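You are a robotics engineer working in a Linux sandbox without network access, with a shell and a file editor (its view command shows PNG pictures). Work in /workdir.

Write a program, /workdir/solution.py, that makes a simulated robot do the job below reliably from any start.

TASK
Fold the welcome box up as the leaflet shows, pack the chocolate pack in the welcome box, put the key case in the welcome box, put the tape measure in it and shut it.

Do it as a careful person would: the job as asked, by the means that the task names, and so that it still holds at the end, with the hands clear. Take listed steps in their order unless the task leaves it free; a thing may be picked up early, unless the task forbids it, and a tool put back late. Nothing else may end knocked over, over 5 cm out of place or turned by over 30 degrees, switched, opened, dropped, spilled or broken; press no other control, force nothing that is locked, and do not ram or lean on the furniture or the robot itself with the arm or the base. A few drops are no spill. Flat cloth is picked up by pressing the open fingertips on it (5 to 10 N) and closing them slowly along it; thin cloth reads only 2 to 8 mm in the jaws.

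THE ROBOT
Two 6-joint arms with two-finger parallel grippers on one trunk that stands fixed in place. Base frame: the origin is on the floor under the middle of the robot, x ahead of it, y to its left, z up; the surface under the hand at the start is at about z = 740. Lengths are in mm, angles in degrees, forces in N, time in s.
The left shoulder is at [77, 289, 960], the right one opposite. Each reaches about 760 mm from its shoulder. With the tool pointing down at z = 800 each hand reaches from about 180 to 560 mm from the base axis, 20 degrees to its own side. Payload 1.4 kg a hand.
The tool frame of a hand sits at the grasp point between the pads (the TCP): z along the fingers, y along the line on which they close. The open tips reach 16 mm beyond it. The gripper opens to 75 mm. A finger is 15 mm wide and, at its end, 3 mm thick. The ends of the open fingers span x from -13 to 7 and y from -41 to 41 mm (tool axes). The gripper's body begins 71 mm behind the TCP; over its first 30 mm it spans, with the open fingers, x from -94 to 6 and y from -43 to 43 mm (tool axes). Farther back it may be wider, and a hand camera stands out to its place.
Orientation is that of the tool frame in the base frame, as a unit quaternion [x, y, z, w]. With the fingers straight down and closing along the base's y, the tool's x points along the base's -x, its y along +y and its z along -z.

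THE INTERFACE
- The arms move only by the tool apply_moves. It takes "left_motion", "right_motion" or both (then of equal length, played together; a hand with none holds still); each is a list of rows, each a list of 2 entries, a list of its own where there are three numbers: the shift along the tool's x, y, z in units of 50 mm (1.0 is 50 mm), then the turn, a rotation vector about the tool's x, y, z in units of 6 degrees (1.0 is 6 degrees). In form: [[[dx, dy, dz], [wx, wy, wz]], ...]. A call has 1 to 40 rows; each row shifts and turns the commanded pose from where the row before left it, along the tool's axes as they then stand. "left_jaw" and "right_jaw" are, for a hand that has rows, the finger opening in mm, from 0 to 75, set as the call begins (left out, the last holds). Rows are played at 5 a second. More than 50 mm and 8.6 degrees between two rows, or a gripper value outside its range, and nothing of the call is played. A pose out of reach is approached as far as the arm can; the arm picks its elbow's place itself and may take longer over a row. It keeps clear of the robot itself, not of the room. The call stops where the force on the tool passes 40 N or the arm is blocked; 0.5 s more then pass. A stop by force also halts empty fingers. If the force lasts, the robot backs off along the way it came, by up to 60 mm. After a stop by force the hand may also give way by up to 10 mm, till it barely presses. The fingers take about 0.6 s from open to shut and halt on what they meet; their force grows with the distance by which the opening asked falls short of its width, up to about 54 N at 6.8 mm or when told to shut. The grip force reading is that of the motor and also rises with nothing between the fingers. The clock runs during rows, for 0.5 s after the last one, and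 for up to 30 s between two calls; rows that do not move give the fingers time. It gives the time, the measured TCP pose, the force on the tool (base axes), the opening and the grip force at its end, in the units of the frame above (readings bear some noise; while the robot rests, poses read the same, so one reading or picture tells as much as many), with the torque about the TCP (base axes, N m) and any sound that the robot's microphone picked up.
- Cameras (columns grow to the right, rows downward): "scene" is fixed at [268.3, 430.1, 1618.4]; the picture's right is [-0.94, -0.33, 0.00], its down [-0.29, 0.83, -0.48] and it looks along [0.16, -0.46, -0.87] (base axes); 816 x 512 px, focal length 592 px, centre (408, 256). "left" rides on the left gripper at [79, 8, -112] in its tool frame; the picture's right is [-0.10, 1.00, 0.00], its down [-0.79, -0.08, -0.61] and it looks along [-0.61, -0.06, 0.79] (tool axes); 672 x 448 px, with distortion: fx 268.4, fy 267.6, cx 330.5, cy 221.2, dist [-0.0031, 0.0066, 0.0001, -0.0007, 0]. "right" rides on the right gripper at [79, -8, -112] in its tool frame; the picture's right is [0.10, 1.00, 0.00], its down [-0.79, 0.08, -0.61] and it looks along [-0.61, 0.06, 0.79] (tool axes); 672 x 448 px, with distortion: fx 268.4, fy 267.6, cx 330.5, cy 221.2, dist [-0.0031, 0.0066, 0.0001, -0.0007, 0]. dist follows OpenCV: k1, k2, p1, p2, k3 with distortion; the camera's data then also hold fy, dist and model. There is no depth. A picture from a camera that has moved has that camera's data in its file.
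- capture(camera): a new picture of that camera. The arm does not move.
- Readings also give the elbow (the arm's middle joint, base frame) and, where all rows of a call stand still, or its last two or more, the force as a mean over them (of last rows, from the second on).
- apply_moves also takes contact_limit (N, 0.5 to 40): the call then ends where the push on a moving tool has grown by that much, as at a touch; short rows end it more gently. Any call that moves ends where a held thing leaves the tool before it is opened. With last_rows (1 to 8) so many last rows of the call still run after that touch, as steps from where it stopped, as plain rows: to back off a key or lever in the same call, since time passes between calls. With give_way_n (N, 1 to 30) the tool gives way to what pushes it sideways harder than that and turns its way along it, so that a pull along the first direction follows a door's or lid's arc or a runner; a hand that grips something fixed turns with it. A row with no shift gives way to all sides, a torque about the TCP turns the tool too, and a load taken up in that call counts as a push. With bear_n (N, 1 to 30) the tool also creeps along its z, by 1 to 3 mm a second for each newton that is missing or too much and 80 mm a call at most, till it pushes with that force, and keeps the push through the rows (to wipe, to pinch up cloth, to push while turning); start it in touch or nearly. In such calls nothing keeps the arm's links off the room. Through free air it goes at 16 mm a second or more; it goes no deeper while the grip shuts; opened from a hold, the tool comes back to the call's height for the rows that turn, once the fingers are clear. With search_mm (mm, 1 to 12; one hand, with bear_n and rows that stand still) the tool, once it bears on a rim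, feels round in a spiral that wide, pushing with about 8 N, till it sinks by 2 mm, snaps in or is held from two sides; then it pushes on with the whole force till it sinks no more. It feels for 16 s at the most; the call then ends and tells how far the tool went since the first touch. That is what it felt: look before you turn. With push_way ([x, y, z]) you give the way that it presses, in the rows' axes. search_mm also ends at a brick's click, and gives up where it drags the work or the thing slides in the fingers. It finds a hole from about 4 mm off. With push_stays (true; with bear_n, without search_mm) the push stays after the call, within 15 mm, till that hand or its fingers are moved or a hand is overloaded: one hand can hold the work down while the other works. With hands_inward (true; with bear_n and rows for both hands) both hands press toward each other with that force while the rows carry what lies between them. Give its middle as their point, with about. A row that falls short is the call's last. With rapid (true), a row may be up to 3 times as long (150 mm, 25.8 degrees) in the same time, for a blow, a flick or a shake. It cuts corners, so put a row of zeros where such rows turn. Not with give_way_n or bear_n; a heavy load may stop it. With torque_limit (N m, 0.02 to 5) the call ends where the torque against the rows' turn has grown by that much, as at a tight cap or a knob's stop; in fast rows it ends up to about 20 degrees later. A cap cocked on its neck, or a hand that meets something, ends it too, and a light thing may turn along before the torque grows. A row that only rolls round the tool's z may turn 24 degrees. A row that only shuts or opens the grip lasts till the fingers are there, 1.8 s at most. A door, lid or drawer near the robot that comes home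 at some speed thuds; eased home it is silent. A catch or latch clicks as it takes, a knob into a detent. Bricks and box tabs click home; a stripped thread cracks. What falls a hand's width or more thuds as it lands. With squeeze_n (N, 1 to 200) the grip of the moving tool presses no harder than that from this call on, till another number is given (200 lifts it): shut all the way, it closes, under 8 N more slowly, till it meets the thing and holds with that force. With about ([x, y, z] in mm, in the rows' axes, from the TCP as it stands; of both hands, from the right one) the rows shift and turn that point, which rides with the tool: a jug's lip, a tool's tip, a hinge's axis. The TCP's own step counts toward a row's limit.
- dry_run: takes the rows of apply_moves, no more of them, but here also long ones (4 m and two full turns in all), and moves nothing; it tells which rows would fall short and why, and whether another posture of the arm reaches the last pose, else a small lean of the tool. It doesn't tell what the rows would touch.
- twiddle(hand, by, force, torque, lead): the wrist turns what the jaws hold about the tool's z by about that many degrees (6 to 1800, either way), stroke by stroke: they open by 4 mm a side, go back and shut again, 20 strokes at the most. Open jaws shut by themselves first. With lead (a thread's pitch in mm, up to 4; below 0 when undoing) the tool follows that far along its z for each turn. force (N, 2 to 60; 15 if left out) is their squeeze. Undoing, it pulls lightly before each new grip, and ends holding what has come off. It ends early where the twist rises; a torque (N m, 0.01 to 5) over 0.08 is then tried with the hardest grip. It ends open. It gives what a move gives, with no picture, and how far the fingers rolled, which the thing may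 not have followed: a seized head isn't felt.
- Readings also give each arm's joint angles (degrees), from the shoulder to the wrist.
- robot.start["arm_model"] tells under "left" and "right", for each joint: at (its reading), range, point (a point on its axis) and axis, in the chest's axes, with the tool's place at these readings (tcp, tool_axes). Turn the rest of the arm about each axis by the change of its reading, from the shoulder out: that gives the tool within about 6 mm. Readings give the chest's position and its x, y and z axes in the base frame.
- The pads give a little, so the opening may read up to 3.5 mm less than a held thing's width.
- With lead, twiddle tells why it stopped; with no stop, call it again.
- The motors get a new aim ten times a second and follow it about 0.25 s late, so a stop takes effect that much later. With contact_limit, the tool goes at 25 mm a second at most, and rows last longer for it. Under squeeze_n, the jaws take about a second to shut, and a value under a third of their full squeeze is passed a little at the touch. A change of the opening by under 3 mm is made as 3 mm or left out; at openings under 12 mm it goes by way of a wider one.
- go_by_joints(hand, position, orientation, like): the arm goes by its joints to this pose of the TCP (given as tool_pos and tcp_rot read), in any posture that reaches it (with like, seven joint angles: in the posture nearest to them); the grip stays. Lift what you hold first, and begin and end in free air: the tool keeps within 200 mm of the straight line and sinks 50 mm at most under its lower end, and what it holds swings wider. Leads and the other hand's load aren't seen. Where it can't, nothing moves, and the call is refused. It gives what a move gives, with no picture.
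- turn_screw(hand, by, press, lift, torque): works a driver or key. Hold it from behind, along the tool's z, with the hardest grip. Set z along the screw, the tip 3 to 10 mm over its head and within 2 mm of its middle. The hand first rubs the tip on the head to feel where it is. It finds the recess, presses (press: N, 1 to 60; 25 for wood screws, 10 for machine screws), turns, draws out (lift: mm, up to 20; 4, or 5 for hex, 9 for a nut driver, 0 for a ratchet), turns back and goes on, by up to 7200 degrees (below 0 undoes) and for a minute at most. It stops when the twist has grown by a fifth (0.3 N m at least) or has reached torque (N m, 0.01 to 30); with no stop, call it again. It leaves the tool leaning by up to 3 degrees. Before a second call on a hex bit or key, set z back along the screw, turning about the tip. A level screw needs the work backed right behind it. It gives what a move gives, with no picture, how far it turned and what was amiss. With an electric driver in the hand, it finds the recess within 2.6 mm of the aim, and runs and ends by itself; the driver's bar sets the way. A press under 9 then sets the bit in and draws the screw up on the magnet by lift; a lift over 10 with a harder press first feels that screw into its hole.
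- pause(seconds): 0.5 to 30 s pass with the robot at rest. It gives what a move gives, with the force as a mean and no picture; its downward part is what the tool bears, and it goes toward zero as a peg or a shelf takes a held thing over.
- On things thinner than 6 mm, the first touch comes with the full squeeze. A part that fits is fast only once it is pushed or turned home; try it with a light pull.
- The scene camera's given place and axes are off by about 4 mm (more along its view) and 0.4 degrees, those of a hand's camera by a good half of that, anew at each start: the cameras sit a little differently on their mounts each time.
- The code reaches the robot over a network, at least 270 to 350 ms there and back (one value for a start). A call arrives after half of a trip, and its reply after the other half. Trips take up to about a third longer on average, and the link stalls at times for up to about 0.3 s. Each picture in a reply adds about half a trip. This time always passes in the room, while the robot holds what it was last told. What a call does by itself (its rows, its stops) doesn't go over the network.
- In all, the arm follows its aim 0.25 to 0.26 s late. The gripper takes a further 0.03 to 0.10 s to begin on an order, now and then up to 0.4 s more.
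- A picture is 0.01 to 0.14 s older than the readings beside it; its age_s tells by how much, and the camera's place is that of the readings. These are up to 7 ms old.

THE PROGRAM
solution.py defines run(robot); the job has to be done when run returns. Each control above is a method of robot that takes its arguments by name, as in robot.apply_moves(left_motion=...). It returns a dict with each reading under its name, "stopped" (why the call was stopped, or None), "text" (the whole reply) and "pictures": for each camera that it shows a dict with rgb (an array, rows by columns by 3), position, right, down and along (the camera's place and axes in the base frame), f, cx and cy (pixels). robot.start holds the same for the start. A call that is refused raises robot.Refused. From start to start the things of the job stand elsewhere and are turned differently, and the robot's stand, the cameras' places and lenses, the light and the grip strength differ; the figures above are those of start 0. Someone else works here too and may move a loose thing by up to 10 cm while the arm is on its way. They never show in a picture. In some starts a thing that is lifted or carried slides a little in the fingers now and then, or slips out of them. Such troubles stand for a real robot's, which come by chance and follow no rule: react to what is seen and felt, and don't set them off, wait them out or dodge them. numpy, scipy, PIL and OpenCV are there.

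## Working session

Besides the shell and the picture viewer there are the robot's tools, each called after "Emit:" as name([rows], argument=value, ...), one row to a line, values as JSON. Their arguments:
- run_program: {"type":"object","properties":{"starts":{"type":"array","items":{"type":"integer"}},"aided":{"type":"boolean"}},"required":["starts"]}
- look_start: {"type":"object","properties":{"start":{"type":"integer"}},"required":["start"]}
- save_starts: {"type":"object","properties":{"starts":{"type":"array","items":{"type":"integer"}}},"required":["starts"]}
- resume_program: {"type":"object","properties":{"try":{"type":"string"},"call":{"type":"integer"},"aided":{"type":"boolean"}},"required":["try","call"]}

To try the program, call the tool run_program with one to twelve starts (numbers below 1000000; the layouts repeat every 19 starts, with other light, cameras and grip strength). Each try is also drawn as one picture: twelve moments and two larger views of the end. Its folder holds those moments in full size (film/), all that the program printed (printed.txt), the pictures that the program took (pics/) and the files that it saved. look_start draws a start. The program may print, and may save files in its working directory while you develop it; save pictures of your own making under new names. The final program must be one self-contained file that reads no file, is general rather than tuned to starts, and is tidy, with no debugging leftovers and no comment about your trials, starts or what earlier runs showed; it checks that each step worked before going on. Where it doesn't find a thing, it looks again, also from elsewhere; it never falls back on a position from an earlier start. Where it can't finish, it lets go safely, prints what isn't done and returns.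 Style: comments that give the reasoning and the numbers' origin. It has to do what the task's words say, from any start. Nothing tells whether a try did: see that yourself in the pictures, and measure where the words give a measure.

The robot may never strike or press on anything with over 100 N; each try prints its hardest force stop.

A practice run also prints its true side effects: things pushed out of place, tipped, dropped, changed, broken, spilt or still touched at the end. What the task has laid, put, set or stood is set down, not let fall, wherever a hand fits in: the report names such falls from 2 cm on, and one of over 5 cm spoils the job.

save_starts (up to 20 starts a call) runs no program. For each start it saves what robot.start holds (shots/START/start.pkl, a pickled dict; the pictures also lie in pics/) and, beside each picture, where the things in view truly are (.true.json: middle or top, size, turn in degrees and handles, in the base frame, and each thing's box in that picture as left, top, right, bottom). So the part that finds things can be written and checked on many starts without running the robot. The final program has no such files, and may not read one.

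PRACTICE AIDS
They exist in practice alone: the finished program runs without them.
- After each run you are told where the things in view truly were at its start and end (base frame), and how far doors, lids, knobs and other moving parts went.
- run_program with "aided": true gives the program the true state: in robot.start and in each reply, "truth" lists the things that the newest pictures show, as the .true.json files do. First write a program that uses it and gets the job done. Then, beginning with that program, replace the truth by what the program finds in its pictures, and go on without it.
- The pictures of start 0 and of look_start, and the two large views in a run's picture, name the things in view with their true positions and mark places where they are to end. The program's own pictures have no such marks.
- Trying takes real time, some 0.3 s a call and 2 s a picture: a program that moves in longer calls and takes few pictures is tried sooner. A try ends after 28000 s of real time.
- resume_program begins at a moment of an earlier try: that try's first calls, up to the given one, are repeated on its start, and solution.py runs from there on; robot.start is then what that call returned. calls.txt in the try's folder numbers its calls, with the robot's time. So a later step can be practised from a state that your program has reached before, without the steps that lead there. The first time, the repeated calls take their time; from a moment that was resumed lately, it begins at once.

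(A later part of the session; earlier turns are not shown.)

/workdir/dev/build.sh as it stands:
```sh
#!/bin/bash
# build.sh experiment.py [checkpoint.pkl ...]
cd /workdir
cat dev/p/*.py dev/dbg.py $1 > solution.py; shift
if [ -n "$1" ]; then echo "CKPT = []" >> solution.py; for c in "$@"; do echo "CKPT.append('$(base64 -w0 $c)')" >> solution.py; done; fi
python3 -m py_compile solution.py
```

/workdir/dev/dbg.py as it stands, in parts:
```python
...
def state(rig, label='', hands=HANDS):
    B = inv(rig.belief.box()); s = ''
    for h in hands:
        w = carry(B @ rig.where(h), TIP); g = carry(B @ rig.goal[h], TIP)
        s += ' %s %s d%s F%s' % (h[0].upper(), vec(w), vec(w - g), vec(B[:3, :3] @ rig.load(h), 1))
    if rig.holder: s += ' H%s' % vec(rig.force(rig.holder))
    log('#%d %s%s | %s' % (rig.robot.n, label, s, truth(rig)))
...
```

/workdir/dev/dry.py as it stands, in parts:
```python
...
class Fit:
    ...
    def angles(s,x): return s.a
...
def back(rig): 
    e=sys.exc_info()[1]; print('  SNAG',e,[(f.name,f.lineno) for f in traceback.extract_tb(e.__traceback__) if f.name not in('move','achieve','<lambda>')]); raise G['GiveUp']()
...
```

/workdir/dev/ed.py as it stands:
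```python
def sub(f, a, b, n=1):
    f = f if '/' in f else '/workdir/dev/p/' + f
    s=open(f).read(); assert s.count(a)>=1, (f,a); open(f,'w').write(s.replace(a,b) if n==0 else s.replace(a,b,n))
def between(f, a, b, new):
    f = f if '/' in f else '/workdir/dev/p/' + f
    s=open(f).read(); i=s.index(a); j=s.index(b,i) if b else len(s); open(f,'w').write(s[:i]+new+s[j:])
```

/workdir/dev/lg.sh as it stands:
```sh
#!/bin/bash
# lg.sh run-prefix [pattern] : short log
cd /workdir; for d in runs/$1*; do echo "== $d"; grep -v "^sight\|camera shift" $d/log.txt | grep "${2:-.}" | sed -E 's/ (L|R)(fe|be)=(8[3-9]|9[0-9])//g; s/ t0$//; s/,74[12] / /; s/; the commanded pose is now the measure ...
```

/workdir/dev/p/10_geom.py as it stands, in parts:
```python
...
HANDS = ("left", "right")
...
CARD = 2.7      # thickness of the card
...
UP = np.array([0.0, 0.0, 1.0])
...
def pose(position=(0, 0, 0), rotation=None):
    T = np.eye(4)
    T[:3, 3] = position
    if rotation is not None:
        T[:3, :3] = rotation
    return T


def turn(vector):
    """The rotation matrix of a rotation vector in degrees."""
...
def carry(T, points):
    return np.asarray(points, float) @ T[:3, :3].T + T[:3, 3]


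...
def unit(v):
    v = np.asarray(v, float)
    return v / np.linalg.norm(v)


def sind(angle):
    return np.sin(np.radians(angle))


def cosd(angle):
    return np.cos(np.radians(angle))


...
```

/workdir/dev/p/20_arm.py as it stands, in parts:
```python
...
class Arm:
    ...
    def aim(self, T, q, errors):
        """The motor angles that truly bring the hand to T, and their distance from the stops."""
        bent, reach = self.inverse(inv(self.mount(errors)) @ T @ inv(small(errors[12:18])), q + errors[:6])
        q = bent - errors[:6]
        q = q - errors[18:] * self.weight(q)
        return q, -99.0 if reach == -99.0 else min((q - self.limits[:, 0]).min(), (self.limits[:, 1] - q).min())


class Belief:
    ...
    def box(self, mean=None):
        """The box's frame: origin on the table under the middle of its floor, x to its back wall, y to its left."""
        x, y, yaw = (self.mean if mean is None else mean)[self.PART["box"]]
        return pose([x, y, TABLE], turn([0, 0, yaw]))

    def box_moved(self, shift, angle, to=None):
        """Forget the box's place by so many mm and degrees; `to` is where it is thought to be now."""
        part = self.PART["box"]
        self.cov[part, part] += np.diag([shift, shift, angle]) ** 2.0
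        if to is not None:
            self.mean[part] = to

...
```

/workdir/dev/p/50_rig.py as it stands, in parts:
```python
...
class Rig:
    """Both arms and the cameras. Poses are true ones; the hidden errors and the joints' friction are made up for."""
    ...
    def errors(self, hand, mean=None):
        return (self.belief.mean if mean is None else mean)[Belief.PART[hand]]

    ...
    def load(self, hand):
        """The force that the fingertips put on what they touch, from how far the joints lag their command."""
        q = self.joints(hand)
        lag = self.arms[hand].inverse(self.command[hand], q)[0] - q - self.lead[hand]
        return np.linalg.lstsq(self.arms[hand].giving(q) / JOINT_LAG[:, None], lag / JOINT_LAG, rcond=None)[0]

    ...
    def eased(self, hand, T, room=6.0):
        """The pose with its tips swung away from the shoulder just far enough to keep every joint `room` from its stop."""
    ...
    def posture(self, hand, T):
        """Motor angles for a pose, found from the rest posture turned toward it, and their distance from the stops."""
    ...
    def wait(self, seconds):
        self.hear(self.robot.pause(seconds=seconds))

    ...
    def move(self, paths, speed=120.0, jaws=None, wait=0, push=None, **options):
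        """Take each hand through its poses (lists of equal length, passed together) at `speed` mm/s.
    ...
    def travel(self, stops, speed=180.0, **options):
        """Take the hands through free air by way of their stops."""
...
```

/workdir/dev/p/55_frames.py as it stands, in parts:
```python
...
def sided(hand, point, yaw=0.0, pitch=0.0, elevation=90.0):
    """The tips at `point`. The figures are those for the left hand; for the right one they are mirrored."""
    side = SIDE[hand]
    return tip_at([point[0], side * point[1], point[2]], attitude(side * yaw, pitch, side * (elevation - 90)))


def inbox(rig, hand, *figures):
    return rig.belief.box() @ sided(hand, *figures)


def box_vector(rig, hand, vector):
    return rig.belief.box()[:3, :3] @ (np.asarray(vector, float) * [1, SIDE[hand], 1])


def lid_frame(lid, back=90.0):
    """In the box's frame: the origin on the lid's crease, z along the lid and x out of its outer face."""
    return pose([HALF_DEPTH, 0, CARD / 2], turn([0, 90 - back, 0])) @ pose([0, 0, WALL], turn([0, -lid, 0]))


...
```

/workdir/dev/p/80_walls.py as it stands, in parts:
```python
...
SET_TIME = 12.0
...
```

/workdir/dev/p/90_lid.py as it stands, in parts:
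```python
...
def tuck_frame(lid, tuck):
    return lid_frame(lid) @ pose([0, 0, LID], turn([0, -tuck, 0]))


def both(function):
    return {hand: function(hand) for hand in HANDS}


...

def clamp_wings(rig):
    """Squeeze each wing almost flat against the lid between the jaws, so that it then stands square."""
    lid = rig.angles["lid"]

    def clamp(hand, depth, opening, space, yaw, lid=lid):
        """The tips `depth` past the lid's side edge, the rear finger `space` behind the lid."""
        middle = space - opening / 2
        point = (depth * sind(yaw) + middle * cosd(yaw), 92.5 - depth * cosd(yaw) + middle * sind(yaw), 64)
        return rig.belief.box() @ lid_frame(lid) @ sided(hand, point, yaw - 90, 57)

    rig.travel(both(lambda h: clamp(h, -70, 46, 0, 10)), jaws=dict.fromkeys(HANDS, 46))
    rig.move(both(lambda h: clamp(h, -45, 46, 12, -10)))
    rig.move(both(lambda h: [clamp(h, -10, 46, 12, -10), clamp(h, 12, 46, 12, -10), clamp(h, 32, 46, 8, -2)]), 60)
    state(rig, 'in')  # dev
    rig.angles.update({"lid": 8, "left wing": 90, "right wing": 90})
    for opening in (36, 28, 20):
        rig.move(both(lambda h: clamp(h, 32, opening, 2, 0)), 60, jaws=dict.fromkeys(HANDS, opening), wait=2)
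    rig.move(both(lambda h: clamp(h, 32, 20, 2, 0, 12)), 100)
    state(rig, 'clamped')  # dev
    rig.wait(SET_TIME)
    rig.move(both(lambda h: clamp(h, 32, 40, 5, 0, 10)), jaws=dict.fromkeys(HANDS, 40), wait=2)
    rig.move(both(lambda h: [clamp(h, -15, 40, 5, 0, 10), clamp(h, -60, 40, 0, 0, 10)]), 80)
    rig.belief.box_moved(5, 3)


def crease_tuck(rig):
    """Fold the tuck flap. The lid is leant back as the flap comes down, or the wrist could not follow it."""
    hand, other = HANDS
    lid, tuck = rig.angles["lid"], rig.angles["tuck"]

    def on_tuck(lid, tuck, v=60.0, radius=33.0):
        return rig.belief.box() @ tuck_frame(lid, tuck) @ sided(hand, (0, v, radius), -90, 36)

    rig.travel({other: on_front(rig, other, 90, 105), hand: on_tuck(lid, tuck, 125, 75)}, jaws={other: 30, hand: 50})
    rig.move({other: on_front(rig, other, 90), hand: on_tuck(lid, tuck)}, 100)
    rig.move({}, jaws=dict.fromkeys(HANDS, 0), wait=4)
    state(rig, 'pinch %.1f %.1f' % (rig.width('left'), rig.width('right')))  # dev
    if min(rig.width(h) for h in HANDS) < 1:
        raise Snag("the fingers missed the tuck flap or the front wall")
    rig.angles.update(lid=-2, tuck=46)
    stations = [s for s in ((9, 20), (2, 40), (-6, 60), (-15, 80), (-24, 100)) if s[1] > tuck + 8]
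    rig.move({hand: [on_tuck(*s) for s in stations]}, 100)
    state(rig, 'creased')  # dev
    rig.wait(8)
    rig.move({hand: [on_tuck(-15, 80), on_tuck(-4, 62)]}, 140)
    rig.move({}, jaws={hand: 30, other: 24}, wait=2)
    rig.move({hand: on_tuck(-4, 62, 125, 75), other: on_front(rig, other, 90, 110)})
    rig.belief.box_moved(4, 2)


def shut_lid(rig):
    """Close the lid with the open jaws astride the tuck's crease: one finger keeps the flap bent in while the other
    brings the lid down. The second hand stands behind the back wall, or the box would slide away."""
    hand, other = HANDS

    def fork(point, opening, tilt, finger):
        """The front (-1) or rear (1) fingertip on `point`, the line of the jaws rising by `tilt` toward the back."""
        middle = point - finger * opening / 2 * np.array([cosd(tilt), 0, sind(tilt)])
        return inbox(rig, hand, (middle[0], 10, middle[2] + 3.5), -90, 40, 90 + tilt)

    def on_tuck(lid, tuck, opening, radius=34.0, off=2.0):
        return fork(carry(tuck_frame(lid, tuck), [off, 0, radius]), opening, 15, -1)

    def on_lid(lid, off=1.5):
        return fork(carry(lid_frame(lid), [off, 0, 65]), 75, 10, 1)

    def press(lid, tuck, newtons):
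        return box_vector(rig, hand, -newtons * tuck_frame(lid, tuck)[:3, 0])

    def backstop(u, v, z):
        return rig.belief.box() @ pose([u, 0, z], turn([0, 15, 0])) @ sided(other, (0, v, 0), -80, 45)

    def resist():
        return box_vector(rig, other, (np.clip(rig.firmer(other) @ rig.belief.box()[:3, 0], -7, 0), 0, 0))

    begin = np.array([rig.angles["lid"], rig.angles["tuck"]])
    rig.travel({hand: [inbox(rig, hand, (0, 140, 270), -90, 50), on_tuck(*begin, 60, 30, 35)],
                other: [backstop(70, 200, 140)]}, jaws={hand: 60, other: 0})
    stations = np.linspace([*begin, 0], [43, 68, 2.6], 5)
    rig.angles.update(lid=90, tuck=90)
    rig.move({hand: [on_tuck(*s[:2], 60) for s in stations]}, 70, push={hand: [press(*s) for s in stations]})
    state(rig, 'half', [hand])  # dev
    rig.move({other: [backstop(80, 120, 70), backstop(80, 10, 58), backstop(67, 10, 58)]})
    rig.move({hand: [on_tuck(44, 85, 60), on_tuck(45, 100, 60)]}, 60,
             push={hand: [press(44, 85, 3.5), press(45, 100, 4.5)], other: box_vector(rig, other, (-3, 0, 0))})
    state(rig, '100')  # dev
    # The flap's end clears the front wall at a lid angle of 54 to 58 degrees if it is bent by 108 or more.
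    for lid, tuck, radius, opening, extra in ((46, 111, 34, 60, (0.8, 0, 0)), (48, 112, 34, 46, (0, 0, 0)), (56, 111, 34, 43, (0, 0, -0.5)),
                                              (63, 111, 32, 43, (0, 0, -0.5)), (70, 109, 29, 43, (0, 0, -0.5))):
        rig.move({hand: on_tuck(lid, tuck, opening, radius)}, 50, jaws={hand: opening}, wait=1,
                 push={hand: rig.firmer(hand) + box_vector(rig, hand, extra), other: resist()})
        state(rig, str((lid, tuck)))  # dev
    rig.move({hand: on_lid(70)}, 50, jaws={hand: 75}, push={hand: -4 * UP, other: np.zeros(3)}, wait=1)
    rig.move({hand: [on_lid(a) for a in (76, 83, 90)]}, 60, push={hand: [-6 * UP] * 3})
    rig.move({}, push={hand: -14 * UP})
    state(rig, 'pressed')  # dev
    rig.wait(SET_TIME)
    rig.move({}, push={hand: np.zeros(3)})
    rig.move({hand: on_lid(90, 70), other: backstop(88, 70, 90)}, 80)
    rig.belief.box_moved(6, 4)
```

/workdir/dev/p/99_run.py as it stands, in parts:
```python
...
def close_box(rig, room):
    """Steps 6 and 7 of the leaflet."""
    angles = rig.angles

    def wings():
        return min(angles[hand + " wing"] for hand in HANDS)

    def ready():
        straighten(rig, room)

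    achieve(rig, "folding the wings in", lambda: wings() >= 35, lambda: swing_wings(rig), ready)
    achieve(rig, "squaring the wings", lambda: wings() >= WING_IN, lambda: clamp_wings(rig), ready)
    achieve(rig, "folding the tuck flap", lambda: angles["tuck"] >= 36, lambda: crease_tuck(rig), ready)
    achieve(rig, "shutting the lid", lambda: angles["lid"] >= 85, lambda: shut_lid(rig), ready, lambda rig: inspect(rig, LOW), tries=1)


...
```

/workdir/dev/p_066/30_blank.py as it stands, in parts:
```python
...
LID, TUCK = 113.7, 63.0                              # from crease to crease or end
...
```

```bash
cd /workdir; dev/lg.sh 074 . 190
```

```text
== runs/074_start0
>> folding the wings in
#438 pinch 2.2 2.2 L (69,109,114) d(0,-3,0) F(0.4,0.1,-1.0) R (68,-110,115) d(1,2,0) F(-0.3,-0.6,0.2) | lid=-18 Lo=90 Lt=90 Li=89 Lw=24 Ro=90 Rt=91 Ri=88 Rw=23 box 429,1 y-2
#441 up L (27,87,106) d(-1,-2,-2) F(0.1,0.4,-2.0) R (28,-100,107) d(-1,0,-1) F(0.9,0.3,-2.9) | lid=15 Lo=90 Lt=90 Li=89 Lw=101 Ro=90 Rt=91 Ri=88 Rw=68 box 426,3 y-3
#444 up L (27,99,106) d(-2,-1,-1) F(0.5,0.1,-3.3) R (28,-90,108) d(0,-1,0) F(0.2,0.2,-3.2) | lid=15 Lo=90 Lt=90 Li=89 Lw=71 Ro=90 Rt=91 Ri=88 Rw=99 box 426,2 y-2
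#452 seen 2v q0.95 err (-0.6,0.3,0.3)  | F=89 lid=2 tuck=-1 Lo=90 Lt=90 Li=89 Lw=57 Ro=90 Rt=91 Ri=88 Rw=54 box 427,3 y-3
>> squaring the wings
#455 in L (43,76,129) d(3,15,-4) F(1.0,-5.5,-3.7) R (44,-75,128) d(4,-14,-5) F(0.7,5.6,-3.7) | B=90 lid=-2 tuck=-1 Lo=90 Lt=90 Li=89 Lw=115 Ro=90 Rt=91 Ri=88 Rw=114 box 429,3 y-2
#459 clamped L (41,76,128) d(3,15,-3) F(2.4,-6.8,-4.9) R (42,-75,127) d(4,-14,-4) F(1.7,6.3,-4.2) | B=90 lid=9 tuck=-2 Lo=90 Lt=90 Li=89 Lw=141 Ro=90 Rt=91 Ri=88 Rw=140 box 427,5 y-3
#465 seen 2v q0.96 err (-0.4,0.6,-0.6)  | F=90 lid=2 Lo=90 Lt=90 Li=89 Lw=83 Ro=90 Rt=91 Ri=88 Rw=83 box 427,-2 y-4
>> folding the tuck flap
#468 pinch 2.2 2.5 L (53,60,214) d(0,0,-3) F(-0.2,0.3,0.8) R (-61,-52,50) d(-2,0,-1) F(-0.1,-0.5,0.4) | F=90 B=91 lid=1 Lt=90 Li=89 Lw=83 Ro=90 Rt=91 Ri=88 Rw=83 box 426,-2 y-5
#469 creased L (72,59,184) d(-2,-1,2) F(4.0,-1.6,-0.6) R (-60,-52,50) d(-1,0,-1) F(-0.2,-0.6,0.5) | F=90 B=86 lid=-15 tuck=95 Lt=90 Li=89 Lw=83 Ro=90 Rt=91 Ri=88 Rw=83 box 427,-2 y-5
#476 seen 2v q0.95 err (0.3,0.5,0.0)  | tuck=56 Lo=90 Lt=90 Li=89 Lw=83 Ro=90 Rt=91 Ri=88 Rw=83 box 427,-2 y-5
>> shutting the lid
#478 half L (-11,9,163) d(11,-1,9) F(1.0,-1.5,-5.3) | F=90 B=91 lid=26 tuck=92 Lo=90 Lt=90 Li=89 Lw=85 Rt=91 Rw=84 box 427,-2 y-5
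#480 100 L (-3,12,134) d(10,2,-1) F(1.6,0.4,-1.4) R (61,-10,58) d(-6,0,-0) F(-2.1,-0.1,0.5) | F=90 B=91 lid=20 tuck=115 Lt=90 Lw=84 Ro=90 Rt=91 Ri=88 Rw=83 box 423,-1 y-7
#481 (46, 111) L (-2,11,134) d(6,1,5) F(0.8,0.8,-0.8) R (61,-10,57) d(-6,0,-1) F(-1.3,-0.1,0.7) | F=90 B=91 lid=19 tuck=115 Lt=90 Lw=83 Ro=90 Rt=91 Ri=88 Rw=83 box 423,-1 y-7
#482 (48, 112) L (-5,8,134) d(11,-2,10) F(0.2,0.2,-2.3) R (60,-11,57) d(-7,-1,-1) F(-0.4,0.1,0.1) | F=90 B=91 lid=19 tuck=132 Lt=90 Lw=83 Ro=90 Rt=91 Ri=88 Rw=83 box 415,-1 y-6
#483 (56, 111) L (-9,7,124) d(14,-3,14) F(-0.2,-0.9,-5.4) R (65,-9,58) d(-2,1,-0) F(-0.1,-0.1,-0.1) | F=90 B=91 lid=26 tuck=137 Lt=90 Lw=85 Ro=90 Rt=91 Ri=88 Rw=84 box 415,-1 y-6
#484 (63, 111) L (-18,7,110) d(8,-3,11) F(-1.6,-0.2,-6.6) R (66,-10,58) d(-1,0,-0) F(0.1,-0.1,0.4) | F=90 B=91 lid=39 tuck=138 Lt=90 Li=89 Lw=88 Rt=91 Ri=88 Rw=88 box 415,-1 y-6
#485 (70, 109) L (-34,9,91) d(-4,-1,3) F(-1.1,0.1,-6.7) R (66,-10,58) d(-1,0,-0) F(0.1,-0.1,0.4) | F=90 B=91 lid=62 tuck=133 Lo=90 Lt=90 Li=89 Lw=89 Rt=91 Rw=89 box 415,-1 y-6
#488 pressed L (-39,11,72) d(3,1,4) F(-0.3,-0.1,-13.5) R (66,-10,58) d(-1,0,-0) F(0.1,-0.2,0.5) | F=88 B=91 lid=74 tuck=104 Lo=90 Lt=90 Li=89 Lw=89 Rw=89 box 415,-1 y-7
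#497 seen 4v q0.95 err (1.0,0.3,-0.4) tuck+12 Lw-4 | F=89 B=91 lid=46 tuck=78 Lo=90 Lt=90 Lw=88 Ro=90 Rt=91 Ri=88 Rw=88 box 414,-1 y-6
GAVE UP GiveUp('shutting the lid')
end F=89 B=91 lid=46 tuck=78 Lo=90 Lt=90 Lw=88 Ro=90 Rt=91 Ri=88 Rw=88 box 414,-1 y-6 t0 t 1087.8
```

```bash
cd /workdir; dev/lg.sh 061_start5 . 170 | sed -n '/folding the wings/,$p' | sed -E 's/ [LR][oti]=(8[7-9]|9[0-2])//g' | head -30; grep -h -o "Lw=1[45][0-9]\|tuck=1[3-9][0-9]" runs/*/log.txt | sort | uniq -c | tr '\n' ' '; cat dev/p/45_fingers.py; sed -n 40,75p dev/clear.py
```

```text
>> folding the wings
#355 pinch 2.1 2.1 L (67,111,113) d(-4,-1,-0) F(0.4,-0.4,-1.3) R (70,-110,114) d(2,2,-0) F(0.2,0.2,-1.2) | lid=-18 Lw=23 Rw=24 box 426
#357 up L (24,90,105) d(-3,0,-2) F(0.6,0.2,-2.2) R (28,-89,106) d(0,0,-2) F(0.6,-0.0,-3.8) | Lw=96 Rw=99 box 425,-1 y-2
#364 inspected | tuck=-1 Lw=55 Rw=55 box 425,0 y-3
>> squaring the wings
#367 in L (39,67,129) d(0,6,-4) F(-0.0,-1.4,-0.2) R (40,-68,129) d(0,-7,-4) F(0.1,1.9,-0.2) | lid=-1 Lw=124 Rw=122 box 425,0 y-3
#371 clamped L (39,64,128) d(0,4,-3) F(-0.3,-0.9,-0.3) R (39,-66,128) d(1,-5,-3) F(-0.1,1.5,-0.5) | lid=9 Lw=154 Rw=149 box 422,0 y-3
#377 inspected | tuck=1 Lw=87 Rw=89 box 423,0 y-4
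>> folding the tuck flap
#380 pinch 2.1 2.5 L (45,61,214) d(0,1,-1) F(0.3,-0.5,-0.4) R (-61,-52,48) d(-2,0,-3) F(-1.0,-3.0,3.4) | F=90 B=91 lid=4 tuck=1 Lw=87 Rw=89 box 421,-1 y
#381 creased L (73,62,183) d(-1,2,2) F(0.6,-0.6,-0.2) R (-61,-52,48) d(-1,0,-3) F(-0.9,-2.3,2.5) | F=90 B=86 lid=-16 tuck=96 Lw=87 box 422,-1 y-5
#388 inspected | tuck=56 Lw=87 Rw=89 box 422,-1 y-5
>> shutting the lid
#390 half L (-19,11,155) d(2,1,1) F(0.9,-0.4,-2.4) | F=90 B=91 lid=39 tuck=76 Lw=88 Rw=89 box 422,-1 y-5
#392 100 L (-9,14,137) d(4,4,2) F(3.8,-1.4,-3.7) R (64,-11,55) d(-3,-1,-3) F(-3.5,-0.8,0.9) | F=90 B=91 lid=42 tuck=106 Lw=88 Rw=89 box 422,-1 y-5
#393 (46, 111) L (-5,13,130) d(4,3,0) F(5.1,-3.1,-6.0) R (64,-12,54) d(-3,-2,-4) F(-3.1,-0.5,0.9) | F=90 B=91 lid=44 tuck=118 Lw=88 Rw=89 box 422,
#394 (48, 112) L (-10,10,123) d(6,0,-1) F(3.2,-2.1,-4.8) R (64,-12,55) d(-3,-2,-3) F(-2.8,-0.3,0.6) | F=90 B=91 lid=40 tuck=122 Lw=88 Rw=89 box 42
#395 (56, 111) L (-13,9,115) d(11,-1,5) F(0.8,-0.7,-2.8) R (64,-12,55) d(-3,-2,-3) F(-2.5,-0.4,0.8) | F=90 B=91 lid=44 tuck=127 Lw=88 Rw=89 box 42
#396 (63, 111) L (-17,8,109) d(9,-2,10) F(0.4,-1.5,-5.4) R (64,-12,55) d(-3,-2,-3) F(-2.1,-0.2,0.9) | F=90 B=91 lid=50 tuck=126 Lw=88 Rw=89 box 42
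#397 (70, 109) L (-27,9,94) d(2,-1,5) F(-0.1,-1.1,-6.1) R (64,-13,56) d(-3,-3,-2) F(-1.4,0.1,0.8) | F=90 B=91 lid=65 tuck=121 Lw=89 Rw=89 box 421,
#400 pressed L (-44,15,61) d(-2,5,-7) F(-2.4,2.6,-7.9) R (66,-13,55) d(-1,-3,-3) F(-0.2,0.1,0.7) | F=89 B=91 lid=91 tuck=88 Lw=89 Rw=89 box 420,-1 y-5
#406 inspected | Lw=89 Rw=89 box 420,-1 y-5
end Lw=89 Rw=89 box 420,-1 y-5 t0 t 902.6
      2 Lw=141       1 Lw=147       1 Lw=149       5 Lw=150       2 Lw=153       3 Lw=154       2 tuck=130       3 tuck=131       2 tuck=132       1 tuck=133       1 tuck=137       1 tuck=138 

def fit_fingers(picture):
    """How far a hand's camera sits from its nominal mount, from the outline of its open fingers; None if unclear."""
    mount = CAMERA_MOUNT[picture.name]
    ends = np.array([np.array([a, b]) * [1, side, 1] for a, b in FINGER_OUTLINE for side in (1, -1)])
    shares = np.linspace(0.15, 0.85, 8)[:, None, None]
    points = (ends[:, 0] + shares * (ends[:, 1] - ends[:, 0])).reshape(-1, 3)
    ahead = (ends[:, 0] + (shares + 0.05) * (ends[:, 1] - ends[:, 0])).reshape(-1, 3)

    def pixels(shift, places=points):
        return picture.pixels(carry(inv(pose(shift) @ mount), places))

    tangent = pixels(np.zeros(3), ahead) - pixels(np.zeros(3))
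    across = tangent[:, ::-1] * [1, -1] / np.linalg.norm(tangent, axis=1, keepdims=True)
    offsets = np.arange(-32, 32.1, 0.25)
    colours = picture.sample(picture.rgb, pixels(np.zeros(3))[:, None] + offsets[None, :, None] * across[:, None])
    sharp = np.linalg.norm(np.gradient(colours, axis=1), axis=2)
    sharp /= sharp.max(1, keepdims=True) + 2
    # Search the mount's tolerance for the shift that lays the most outline on sharp edges: coarse, then fine.
    shift, rows = np.zeros(3), np.arange(len(points))
    for step in (1.0, 0.25, 0.06):
        grid = np.stack(np.meshgrid(*[np.arange(-7, 8) * step] * 3), -1).reshape(-1, 3)
        base = ((pixels(shift) - pixels(np.zeros(3))) * across).sum(1)
        J = np.stack([((pixels(shift + e) - pixels(shift)) * across).sum(1) for e in np.eye(3)])
        index = np.clip(np.round((base + grid @ J + 32) * 4).astype(int), 0, len(offsets) - 1)
        score = ndimage.gaussian_filter1d(sharp, 4 * step + 1, axis=1)[rows, index].mean(1)
        shift = shift + grid[score.argmax()]
    return shift if score.max() > 0.45 else None
    F,p,ax=a.forward(q); B=inv(box)
    c=p[5]+ax[5]*((p[4]-p[5])@ax[5]); out=unit(p[4]-c)
    P={'j5':_cyl(c+72*out,out,31,66),'j4':_cyl(p[3],ax[3],34,70),'fore':_cyl((p[2]+p[3])/2,p[3]-p[2],27,np.linalg.norm(p[3]-p[2]))}
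    return {k:carry(B,v) for k,v in P.items()},q,room
def clearance(hand,T,angles,opening=0,limit=12,box=None):
    """T: tool pose in the box's frame. Gives {(part,panel): mm} below limit."""
    if (hand,opening) not in _H: _H[hand,opening]=hand_points(hand,opening)
    out={}; poses=panel_poses(angles)
    parts,q,room=arm_points(hand,T,box)
    if room<6: out['joints',str(np.round(q))]=room
    for part,w in {**{k:carry(T,v) for k,v in _H[hand,opening].items()},**parts}.items():
        if w[:,2].min()<limit and part!='tip': out[part,'table']=round(w[:,2].min())
        for name,P in poses.items():
            if name=='floor' and part=='tip': continue
            l=carry(inv(P),w); h=abs(l[:,2]-CARD/2); near=h<limit+2
            if not near.any(): continue
            d=np.hypot(np.maximum(h[near]-CARD/2,0),_poly_dist(l[near,:2],PANELS[name][3])).min()
            if d<limit: out[part,name]=round(d)
    return out
def show(label,c,skip=()):
    print(label,' '.join('%s/%s=%d'%(a,b.replace('left ','L').replace('right ','R'),d) for (a,b),d in c.items() if (a,b) not in skip and a not in skip))
def hand_gap(Tl,Tr,ol=0,orr=0,box=None):
    from scipy.spatial import cKDTree
    a,b=[np.vstack([carry(T,np.vstack(list(hand_points(h,o).values())))]+list(arm_points(h,T,box)[0].values())) for h,T,o in (('left',Tl,ol),('right',Tr,orr))]
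    return round(cKDTree(a).query(b)[0].min())
```

```bash
cd /workdir; cat > /tmp/ed1.py <<'EOF'
import sys; sys.path.insert(0, 'dev')
from ed import *
between('90_lid.py', 'def clamp_wings', 'def crease_tuck', '''def clamp_wings(rig):
    """Squeeze each wing almost flat against the lid between the jaws, so that it then stands square.

    The pads do not slide on card, so the front fingertip follows the arc of one point of the wing."""
    lid = rig.angles["lid"]

    def clamp(hand, wing, opening, lid=lid, radius=46.0, drawn=0.0):
        point = (opening / 2 - CARD / 2 - radius * sind(wing), 92.5 + radius * cosd(wing) + drawn, 64)
        return rig.belief.box() @ lid_frame(lid) @ sided(hand, point, -90, 57)

    def inward(hand, newtons):
        return box_vector(rig, hand, (0, -newtons, 0))

    begin = min(rig.angles[hand + " wing"] for hand in HANDS)
    rig.travel(both(lambda h: clamp(h, begin, 60, drawn=40)), jaws=dict.fromkeys(HANDS, 60))
    rig.move(both(lambda h: clamp(h, begin, 60, drawn=4)))
    rig.angles.update({"lid": 5, "left wing": 90, "right wing": 90})
    rig.move(both(lambda h: [clamp(h, a, 60) for a in np.linspace(begin, 105, 5)[1:]]), 60, push=both(lambda h: inward(h, 2.5)))
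    state(rig, 'in')  # dev
    for wing, opening in ((120, 48), (134, 39), (146, 30), (156, 21)):
        rig.move(both(lambda h: clamp(h, wing, opening)), 60, jaws=dict.fromkeys(HANDS, opening), wait=1,
                 push=both(lambda h: inward(h, np.clip(rig.firmer(h) @ inward(h, 1), 1, 6))))
        state(rig, str(wing))  # dev
    rig.move(both(lambda h: clamp(h, 156, 21, 10)), 100)
    state(rig, 'clamped')  # dev
    rig.wait(SET_TIME)
    rig.move(both(lambda h: clamp(h, 125, 48, 8)), jaws=dict.fromkeys(HANDS, 48), push=dict.fromkeys(HANDS, np.zeros(3)), wait=1)
    rig.move(both(lambda h: [clamp(h, 90, 56, 8), clamp(h, 90, 56, 8, drawn=60)]), 80, jaws=dict.fromkeys(HANDS, 56))
    rig.belief.box_moved(5, 3)


''')
between('90_lid.py', 'def shut_lid', None, '''def shut_lid(rig):
    """Take the edge between lid and tuck flap between the fingertips, squeeze the flap in, swing the lid down and press it shut.

    The flap has to be bent by 108 degrees to pass the front wall, but not for long: its spring is what keeps the lid shut.
    The hand only ever pushes downward, because 2 N along the table would slide the box."""
    hand, radius = HANDS[0], 38.0

    def fork(point, opening, tilt, finger):
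        """The front (-1) or rear (1) fingertip on `point`, the line of the jaws rising by `tilt` toward the back."""
        middle = point - finger * opening / 2 * np.array([cosd(tilt), 0, sind(tilt)])
        return inbox(rig, hand, (middle[0], 25, middle[2]), -90, 36, 90 + tilt) @ pose([0, 0, -2])

    def on_tuck(lid, tuck, opening, off=CARD / 2):
        return fork(carry(tuck_frame(lid, tuck), [off, 0, radius]), opening, lid - 29, -1)

    def on_lid(lid, opening, tilt, off=CARD / 2):
        return fork(carry(lid_frame(lid), [off, 0, LID - radius]), opening, tilt, 1)

    def firmer(least):
        return np.clip(rig.firmer(hand)[2], -10, -least) * UP

    lid, tuck = rig.angles["lid"], rig.angles["tuck"]
    taken = np.clip(lid + 8, 12, 42)
    rig.travel({hand: [pose(40 * UP) @ on_tuck(lid, tuck, 58) @ pose([0, 0, -40]), on_tuck(lid, tuck, 58, 15)]}, jaws={hand: 58})
    rig.angles.update(lid=90, tuck=90)
    stations = np.linspace([lid, tuck], [taken, 105], 5)
    toward_hinge = carry(lid_frame(taken), [0, 0, 0]) - carry(tuck_frame(taken, 105), [0, 0, radius])
    rig.move({hand: [on_tuck(*s, 58) for s in stations]}, 70, push={hand: box_vector(rig, hand, 3.5 * unit(toward_hinge))})
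    state(rig, 'in', [hand])  # dev
    for tuck, opening in ((113, 48), (121, 40)):
        rig.move({hand: on_tuck(taken, tuck, opening)}, 70, jaws={hand: opening}, push={hand: firmer(3)})
        state(rig, str(tuck), [hand])  # dev
    for lids in np.linspace(taken, 62, 7)[1:].reshape(3, 2):
        rig.move({hand: [on_tuck(a, 121, 40) for a in lids]}, 110, push={hand: firmer(3)})
        state(rig, 'lid %d' % lids[1], [hand])  # dev
    # The flap's end is now 10 mm below the front wall's top and as far above the things in the box.
    for lid, opening, tilt in ((63, 50, 22), (66, 70, 8)):
        rig.move({hand: on_lid(lid, opening, tilt)}, 100, jaws={hand: opening}, push={hand: firmer(3)})
        state(rig, 'open', [hand])  # dev
    rig.move({hand: [on_lid(a, 70, tilt) for a, tilt in ((74, 0), (82, -6), (90, -10))]}, 60, push={hand: [firmer(5)] * 3})
    state(rig, 'down', [hand])  # dev
    rig.move({}, push={hand: -14 * UP})
    state(rig, 'pressed', [hand])  # dev
    rig.wait(SET_TIME)
    rig.move({}, push={hand: np.zeros(3)})
    rig.move({hand: on_lid(90, 70, -10, 70)}, 80)
    state(rig, 'left', [hand])  # dev
    rig.belief.box_moved(6, 4)
''')
sub('99_run.py', ", tries=1)", ", tries=3)")
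EOF
python3 /tmp/ed1.py; dev/build.sh dev/stub.py; python3 dev/dry.py 0 -c=shut_lid,clamp_wings 2>&1 | tail -22 | cut -c1-220
```

```text
0
  aside chocolate pack [ 398. -338.  -22.] [ 396.  -448.     6.2]
  aside key case [ 340.  260. -136.] [308.  360.  -16.4]
  aside tape measure [578. 116.  88.] [508.  296.  -30.5]
  SNAG the left hand cannot reach [ 469.   84. 1013.] (joints [ 17.  53.  24.  99.  45. -65.]) [('shut_lid', 2103), ('travel', 1002)]
  GIVEUP  [('close_box', 2253), ('achieve', 2150), ('recover', 2159), ('back', 76)]
tight joints: {}
('clamp_wings', 2039, 'r') tip/Rwing=2 finger/Rwing=4
('clamp_wings', 2039, 'l') tip/Lwing=2 finger/Lwing=4
('clamp_wings', 2050, 'r') tip/lid=0 finger/lid=0 finger/tuck=0 finger/Rwing=0
('clamp_wings', 2050, 'l') tip/lid=0 finger/lid=0 finger/tuck=0 finger/Lwing=0
('clamp_wings', 2051, 'r') tip/lid=1 tip/Rwing=0 finger/lid=0 finger/tuck=6 finger/Rwing=0
('clamp_wings', 2051, 'l') tip/lid=1 tip/Lwing=0 finger/lid=0 finger/tuck=6 finger/Lwing=0
```

```bash
cd /workdir; cat > dev/t16.py <<'EOF'
import sys,pickle,numpy as np
sys.path.insert(0,'dev'); from clear import *
class R: start=pickle.load(open('/workdir/shots/0/start.pkl','rb'))
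Rig.take_over=Rig.rest
rig=Rig(R())
for x in (390,420,446):
  rig.belief.mean[-3:]=[x,0,0]
  for pitch in (20,36,50,62):
    out=[]
    for L,tilt,z in ((0,-29,50),(0,-15,50),(0,0,50),(12,-17,0),(25,-4,0),(42,13,0),(62,33,0),(62,45,0),(66,8,0),(90,-10,0)):
        p=carry(lid_frame(L),[-15 if L<63 else 0,0,95+z])
        q,room=rig.posture('left',inbox(rig,'left',(p[0],25,p[2]),-90,pitch,90+tilt)); m=np.minimum(q-rig.arms['left'].limits[:,0],rig.arms['left'].limits[:,1]-q)
        out.append('%4d(%d)'%(room,m.argmin()))
    print(x,pitch,' '.join(out))
EOF
python3 dev/t16.py
```

```text
390 20  -99(2)  -99(2)   11(3)    0(3)   27(3)   55(3)   45(2)   36(2)   55(3)   41(3)
390 36  -99(2)    4(3)   29(3)   19(3)   43(3)   56(2)   33(2)   25(2)   56(2)   53(4)
390 50    0(3)   23(3)   43(4)   36(3)   42(4)   47(2)   26(2)   19(2)   46(2)   40(4)
390 62   22(4)   26(4)   31(4)   26(4)   31(4)   39(4)   23(2)   17(2)   37(4)   30(4)
420 20  -99(2)  -99(2)   -4(2)  -99(2)   22(3)   53(3)   50(2)   40(2)   52(3)   36(3)
420 36  -99(2)  -99(2)   23(3)   11(3)   39(3)   63(2)   38(2)   30(2)   62(4)   52(4)
420 50  -99(2)   15(3)   39(3)   29(3)   41(4)   50(4)   32(2)   24(2)   48(4)   40(4)
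420 62   12(3)   26(4)   31(4)   26(4)   30(4)   37(4)   29(2)   23(2)   36(4)   29(4)
446 20  -99(3)  -99(2)  -99(2)  -99(2)   17(3)   50(3)   54(2)   44(2)   49(3)   31(3)
446 36  -99(3)  -99(2)   10(2)  -11(2)   34(3)   61(5)   43(2)   34(2)   61(4)   48(3)
446 50  -99(2)   -7(2)   30(2)   21(2)   41(4)   49(4)   37(2)   30(2)   47(4)   39(4)
446 62  -99(2)   22(2)   30(4)   25(4)   30(4)   36(4)   35(2)   29(2)   35(4)   28(4)
```

```bash
cd /workdir; cat > /tmp/ed1.py <<'EOF'
import sys; sys.path.insert(0, 'dev')
from ed import *
sub('90_lid.py', '''    def fork(point, opening, tilt, finger):''', '''    def fork(point, opening, tilt, finger, pitch=38.0):''')
sub('90_lid.py', "(middle[0], 25, middle[2]), -90, 36, 90 + tilt)", "(middle[0], 25, middle[2]), -90, pitch, 90 + tilt)")
sub('90_lid.py', '''        return fork(carry(tuck_frame(lid, tuck), [off, 0, radius]), opening, lid - 29, -1)
''', '''        # The arm is too short to lean the hand far back, or to hold it steep over the upright lid.
        return fork(carry(tuck_frame(lid, tuck), [off, 0, radius]), opening, max(lid - 29, -6), -1, np.interp(lid, [0, 35], [52, 38]))
''')
sub('90_lid.py', "taken = np.clip(lid + 8, 12, 42)", "taken = np.clip(lid, 23, 42)")
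sub('90_lid.py', "[pose(40 * UP) @ on_tuck(lid, tuck, 58) @ pose([0, 0, -40]), on_tuck(lid, tuck, 58, 15)]", "[rig.eased(hand, on_tuck(lid, tuck, 58, 25) @ pose([0, 0, -80])), on_tuck(lid, tuck, 58, 15)]")
EOF
python3 /tmp/ed1.py; dev/build.sh dev/stub.py; python3 dev/dry.py 0 3 6 -c=shut_lid 2>&1 | grep -v aside | tail -22 | cut -c1-220; dev/build.sh dev/stub.py runs/074_start0/ck_476.pkl runs/074_start0/ck_452.pkl
```

```text
0
3
6
tight joints: {}
('shut_lid', 2104, 'l') tip/tuck=0 finger/tuck=0
('shut_lid', 2125, 'l') finger/lid=0 finger/Lwing=4 tip/lid=0
```

Emit:
resume_program(try="074_start0", call=476, aided=true)

```text
start 0: the program ran to its end; ended at 1262 s after 106 calls; force stops 0; side effects: none; picture: runs/075_start0/film.png
truly, at the start (base frame, mm): welcome box middle [377.0, -37.0, 741.0], turned -113.0 degrees; chocolate pack middle [398.0, -338.0, 748.0], turned -22.0 degrees; welcome box inside top [381.0, -38.0, 743.0], turned -113.0 degrees; key case middle [340.0, 260.0, 748.0], turned -136.0 degrees; tape measure middle [578.0, 116.0, 748.0], turned 88.0 degrees; welcome box right outer wall middle [324.0, -164.0, 741.0], turned to -0.0 degrees (shut 90.0, open 0.0); welcome box right front ear middle [243.0, -117.0, 741.0], turned to -0.0 degrees (shut 90.0, open 0.0); welcome box right wall top middle [309.0, -199.0, 741.0], turned to 0.0 degrees (shut 90.0, open 0.0); welcome box right inner wall middle [294.0, -233.0, 741.0], turned to 0.0 degrees (shut 90.0, open 0.0); welcome box left front ear middle [341.0, 116.0, 741.0], turned to -0.0 degrees (shut 90.0, open 0.0); welcome box right back ear middle [413.0, -189.0, 741.0], turned to 0.0 degrees (shut 90.0, open 0.0); welcome box front wall middle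 [291.0, 0.0, 741.0], turned to 0.0 degrees (shut 90.0, open 0.0); welcome box back wall middle [464.0, -73.0, 741.0], turned to -0.0 degrees (shut 90.0, open 0.0); welcome box left outer wall middle [431.0, 90.0, 741.0], turned to -0.0 degrees (shut 90.0, open 0.0); welcome box left wall top middle [445.0, 125.0, 741.0], turned to 0.0 degrees (shut 90.0, open 0.0); welcome box left inner wall middle [460.0, 160.0, 741.0], turned to 0.0 degrees (shut 90.0, open 0.0)
truly, at the end (base frame, mm): welcome box middle [459.0, -17.0, 741.0], turned -95.0 degrees; chocolate pack middle [453.0, -14.0, 751.0], turned 87.0 degrees; key case middle [450.0, -9.0, 767.0], turned 91.0 degrees; tape measure middle [451.0, -11.0, 783.0], turned -93.0 degrees; welcome box right lid wing middle [446.0, -109.0, 820.0], turned to 88.5 degrees (shut 90.0, open 0.0); welcome box right wall top middle [450.0, -117.0, 810.0], turned to 91.2 degrees (shut 90.0, open 0.0); welcome box left lid wing middle [463.0, 76.0, 820.0], turned to 88.5 degrees (shut 90.0, open 0.0); welcome box left wall top middle [468.0, 83.0, 811.0], turned to 90.1 degrees (shut 90.0, open 0.0); welcome box right outer wall middle [450.0, -120.0, 776.0], turned to 89.6 degrees (shut 90.0, open 0.0); welcome box right inner wall middle [450.0, -113.0, 776.0], turned to 88.2 degrees (shut 90.0, open 0.0); welcome box tuck flap middle [390.0, -11.0, 865.0], turned to 44.6 degrees (shut 90.0, open 0.0); welcome box left outer wall middle [469.0, 86.0, 776.0], turned to 89.6 degrees (shut 90.0, open 0.0); welcome box left inner wall middle [468.0, 79.0, 777.0], turned to 89.3 degrees (shut 90.0, open 0.0); welcome box lid middle [468.0, -18.0, 841.0], turned to 56.5 degrees (shut 90.0, open 0.0); welcome box front wall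 middle [401.0, -12.0, 776.0], turned to 91.0 degrees (shut 90.0, open 0.0)
truly, parts that move: welcome box right outer wall turns from 90 (shut) to 0 (open) degrees: -0 at the start, -0 to 89.7 on the way, 89.6 at the end; welcome box right front ear turns from 90 (shut) to 0 (open) degrees: -0 at the start, -0 to -0 on the way, -0 at the end; welcome box right wall top turns from 90 (shut) to 0 (open) degrees: 0 at the start, 0 to 91.4 on the way, 91.2 at the end; welcome box right inner wall turns from 90 (shut) to 0 (open) degrees: 0 at the start, 0 to 88.2 on the way, 88.2 at the end; welcome box left front ear turns from 90 (shut) to 0 (open) degrees: -0 at the start, -0 to 89.5 on the way, 89.5 at the end; welcome box right back ear turns from 90 (shut) to 0 (open) degrees: 0 at the start, 0 to 89.5 on the way, 89.5 at the end; welcome box front wall turns from 90 (shut) to 0 (open) degrees: 0 at the start, 0 to 91.1 on the way, 91 at the end; welcome box back wall turns from 90 (shut) to 0 (open) degrees: -0 at the start, -0 to 91.1 on the way, 91.1 at the end
setting the box straight: the fingers missed the front wall; looking again
setting the box straight: the fingers missed the front wall; looking again
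setting the box straight: the fingers missed the front wall; looking again
setting the box straight: the fingers missed the front wall; looking again
setting the box straight: the fingers missed the front wall; looking again
setting the box straight: the fingers missed the front wall; looking again
gave up setting the box straight
```

```bash
cd /workdir; sed -i 's/s\/ t0\$\/\/;/s\/ t0$\/\/; s\/ Lo=90 Lt=(89|9[01]) Li=(8[89]|9[01])\/ L#\/; s\/ Ro=90 Rt=(89|9[01]) Ri=(8[89]|9[01])\/ R#\/;/' dev/lg.sh; dev/lg.sh 075 . 190
```

```text
== runs/075_start0
>> shutting the lid
#478 in L (34,18,172) d(21,-9,21) F(1.4,-0.5,-7.0) | F=90 B=91 lid=28 tuck=56 L# Lw=86 Rt=91 Rw=85 box 427,-2 y-5
#479 113 L (12,30,140) d(1,4,-7) F(-0.6,0.2,-3.1) | F=90 B=91 lid=37 tuck=55 L# Lw=88 Rt=91 Rw=88 box 413,2 y0
#480 121 L (12,30,137) d(0,4,-6) F(-0.6,0.2,-1.4) | F=90 B=91 lid=37 tuck=55 L# Lw=88 Rt=91 Rw=88 box 413,2 y0
#481 lid 36 L (-1,28,131) d(3,2,-0) F(-0.6,-0.2,-2.6) | F=90 B=91 lid=48 tuck=55 L# Lw=88 Rt=91 Rw=88 box 413,2 y0
#482 lid 49 L (-17,28,114) d(-1,1,-1) F(0.9,-1.0,-3.9) | F=90 B=91 lid=65 tuck=55 L# Lw=89 Rt=91 Rw=89 box 413,2 y0
#483 lid 62 L (-27,27,94) d(-3,1,-4) F(-1.6,1.5,-0.9) | F=90 B=91 lid=83 tuck=55 L# Lw=89 Rt=91 Rw=89 box 413,2 y0
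#484 open L (-35,30,91) d(-4,3,-7) F(-1.2,0.9,-0.5) | F=90 B=91 lid=84 tuck=54 L# Lw=89 Rt=91 Rw=89 box 412,3 y0
#485 open L (-49,31,92) d(-4,5,-7) F(-0.8,0.7,-0.3) | F=90 B=91 lid=83 tuck=54 L# Lw=89 Rt=91 Rw=89 box 406,4 y3
#486 down L (-58,33,82) d(-7,7,4) F(1.0,-1.8,-6.2) | F=90 B=91 lid=86 tuck=51 L# Lw=89 Rt=91 Rw=89 box 406,4 y3
#487 pressed L (-59,34,80) d(-8,8,1) F(0.8,-1.9,-15.4) | F=90 B=91 lid=86 tuck=46 L# Lw=89 Rt=91 Rw=89 box 406,4 y3
#490 left L (-49,25,148) d(1,-2,1) F(0.0,0.0,-0.4) | F=91 B=91 lid=56 tuck=45 L# Lw=88 Rt=91 Rw=88 box 407,4 y2
#496 seen 4v q0.95 err (0.3,0.1,0.4) tuck+45 Lw-4 Rw-3 | F=91 B=91 lid=56 tuck=45 Lo=90 Lt=90 Lw=88 R# Rw=88 box 407,4 y2
>> shutting the lid
#499 in L (-1,30,131) d(10,4,-1) F(1.1,-0.1,-0.3) | F=91 B=90 lid=60 tuck=59 Lo=90 Lt=90 Lw=88 R# Rw=88 box 434,-1 y-2
#500 113 L (-21,35,113) d(-10,9,-15) F(-0.3,0.5,-0.0) | F=91 B=90 lid=63 tuck=58 Lo=90 Lt=90 Lw=89 R# Rw=89 box 436,-1 y-2
#501 121 L (-21,35,110) d(-11,9,-14) F(-0.6,1.0,0.9) | F=91 B=90 lid=65 tuck=57 Lo=90 Lt=90 Lw=89 R# Rw=89 box 436,-1 y-2
#502 lid 48 L (-25,36,103) d(-10,10,-13) F(0.6,-1.0,-2.2) | F=91 B=90 lid=69 tuck=56 Lo=90 Lt=90 Lw=89 R# Rw=89 box 436,-1 y-2
#503 lid 55 L (-30,36,94) d(-10,10,-13) F(0.9,-1.0,-1.9) | F=91 B=91 lid=73 tuck=56 Lo=90 Lt=90 Lw=89 R# Rw=89 box 436,-1 y-2
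#504 lid 62 L (-33,36,81) d(-9,10,-16) F(-1.6,1.2,1.0) | F=91 B=91 lid=79 tuck=56 Lo=90 Lt=90 Lw=89 R# Rw=89 box 436,-1 y-2
#505 open L (-40,34,85) d(-9,7,-13) F(-0.9,1.3,1.1) | F=91 B=91 lid=78 tuck=56 Lo=90 Lt=90 Lw=89 R# Rw=89 box 436,-1 y-2
#506 open L (-45,32,92) d(-1,6,-7) F(-1.4,1.2,1.5) | F=91 B=91 lid=76 tuck=55 Lo=90 Lt=90 Lw=89 R# Rw=89 box 436,-1 y-2
#507 down L (-52,32,83) d(-2,6,4) F(0.6,-2.4,-6.7) | F=91 B=91 lid=87 tuck=46 Lo=90 Lt=90 Lw=89 R# Rw=89 box 436,-1 y-2
#508 pressed L (-53,34,80) d(-3,8,1) F(0.4,-2.1,-14.9) | F=91 B=91 lid=87 tuck=41 Lo=90 Lt=90 Lw=89 R# Rw=89 box 436,-1 y-2
#511 left L (-49,27,148) d(2,1,0) F(0.0,-1.1,-1.4) | F=91 B=91 lid=57 tuck=44 Lo=90 Lt=90 Lw=88 R# Rw=88 box 436,-1 y-2
#517 seen 4v q0.93 err (0.5,0.2,-0.1) tuck+45 Lw-4 Rw-3 | F=91 B=91 lid=57 tuck=45 Lo=90 Lt=90 Lw=88 R# Rw=88 box 436,-1 y-2
>> setting the box straight
#521 pinch 0.0 L (-54,30,73) d(6,0,23) F(2.4,-2.5,-10.7) | F=91 B=91 lid=87 tuck=39 Lo=90 Lt=90 Lw=89 R# Rw=89 box 439,-3 y-2
SNAG the fingers missed the front wall
#531 seen 4v q0.91 err (0.3,0.4,-0.2) Lw+6 | F=91 B=91 lid=56 tuck=44 Lo=90 Lt=90 Lw=88 R# Rw=88 box 439,-3 y-2
>> setting the box straight
#535 pinch 0.0 L (-53,27,73) d(6,-3,23) F(2.4,-2.1,-9.9) | F=91 B=91 lid=87 tuck=39 Lo=90 Lt=90 Lw=89 R# Rw=89 box 444,-6 y-1
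SNAG the fingers missed the front wall
#542 seen 2v q0.88 err (1.0,-0.1,-0.6) Lw+6 | F=91 B=91 lid=56 tuck=45 L# Lw=88 R# Rw=88 box 444,-5 y-1
>> setting the box straight
#545 pinch 0.0 L (-53,27,73) d(6,-3,23) F(2.4,-2.0,-10.2) | F=91 B=91 lid=87 tuck=41 L# Lw=89 R# Rw=89 box 448,-9 y-2
SNAG the fingers missed the front wall
#552 seen 2v q0.88 err (1.4,0.6,0.1) Lw+7 | F=91 B=91 lid=56 tuck=44 L# Lw=88 R# Rw=88 box 447,-9 y-2
>> setting the box straight
#555 pinch 0.0 L (-56,30,73) d(3,0,23) F(2.4,-2.0,-10.2) | F=91 B=91 lid=87 tuck=40 L# Lw=89 R# Rw=89 box 449,-11 y-2
SNAG the fingers missed the front wall
#562 seen 2v q0.87 err (1.3,0.2,-0.3) Lw+6 | F=91 B=91 lid=56 tuck=45 L# Lw=88 R# Rw=88 box 451,-12 y-3
>> setting the box straight
#565 pinch 0.0 L (-54,29,73) d(6,-1,23) F(2.6,-2.3,-10.3) | F=91 B=91 lid=87 tuck=38 L# Lw=89 R# Rw=89 box 456,-14 y-4
SNAG the fingers missed the front wall
#572 seen 2v q0.86 err (1.3,0.1,-0.2) Lw+7 | F=91 B=91 lid=56 tuck=45 L# Lw=88 R# Rw=88 box 457,-14 y-4
>> setting the box straight
#575 pinch 0.0 L (-53,31,73) d(7,1,23) F(2.2,-2.1,-10.2) | F=91 B=91 lid=87 tuck=40 L# Lw=89 R# Rw=89 box 461,-16 y-5
SNAG the fingers missed the front wall
#582 seen 2v q0.85 err (1.7,-0.1,-0.2) Lw+8 Rw+5 | F=91 B=91 lid=56 tuck=45 L# Lw=88 R# Rw=88 box 459,-17 y-5
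GAVE UP GiveUp('setting the box straight')
end F=91 B=91 lid=56 tuck=45 L# Lw=88 R# Rw=88 box 459,-17 y-5 t0 t 1261.1
```

```bash
cd /workdir; cat > dev/t16.py <<'EOF'
import sys,pickle,numpy as np
sys.path.insert(0,'dev'); from clear import *
class R: start=pickle.load(open('/workdir/shots/0/start.pkl','rb'))
Rig.take_over=Rig.rest
rig=Rig(R())
def tuck_frame(lid, tuck): return lid_frame(lid) @ pose([0, 0, LID], turn([0, -tuck, 0]))
print(rig.arms['left'].limits.T)
for x in (395,440):
  rig.belief.mean[-3:]=[x,0,0]
  for pitch in (36,50,62,75):
    out=[]; q=None
    for L,t in ((-24,100),(0,50),(20,55),(40,45),(56,45),(40,75),(50,78),(56,85)):
        T=rig.belief.box()@tuck_frame(L,t)@sided('left',(0,72,40),-90,pitch)
        q,room=rig.posture('left',T) if q is None else rig.arms['left'].aim(T,q,rig.errors('left')); m=np.minimum(q-rig.arms['left'].limits[:,0],rig.arms['left'].limits[:,1]-q)
        out.append('%4d(%d)'%(room,m.argmin()))
    print(x,pitch,' '.join(out), np.round(q))
EOF
python3 dev/t16.py
```

```text
[[-148.  -88.   36.  -88.    2. -118.]
 [ 173.  118.  175.   88.  178.  118.]]
395 36   19(3)   36(2)    9(2)  -28(3)  -68(3)  -72(3)  -78(3)  -79(3) [  43.  105.  113. -167.   86. -122.]
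395 50   16(3)   32(2)    7(2)  -36(3)  -72(3)  -72(3)  -78(3)  -78(3) [  33.  102.  121. -167.   65. -118.]
395 62   14(3)   31(2)    6(3)  -36(3)  -70(3)  -68(3)  -75(3)  -76(3) [  24.   98.  127. -165.   47. -116.]
395 75   14(3)   23(4)    3(3)  -29(3)  -60(3)  -58(3)  -67(3)  -70(3) [  16.   90.  133. -158.   28. -117.]
440 36   24(3)   45(2)   17(2)  -19(3)  -58(3)  -63(3)  -70(3)  -72(3) [  37.  103.  108. -160.   80. -118.]
440 50   21(3)   41(2)   14(3)  -23(3)  -60(3)  -61(3)  -69(3)  -71(3) [  27.   99.  115. -159.   60. -114.]
440 62   21(3)   39(4)   12(3)  -22(3)  -55(3)  -56(3)  -65(3)  -68(3) [  20.   94.  121. -157.   43. -113.]
440 75   21(3)   22(4)   10(3)  -17(3)  -46(3)  -46(3)  -56(3)  -61(3) [  14.   86.  126. -149.   26. -115.]
```

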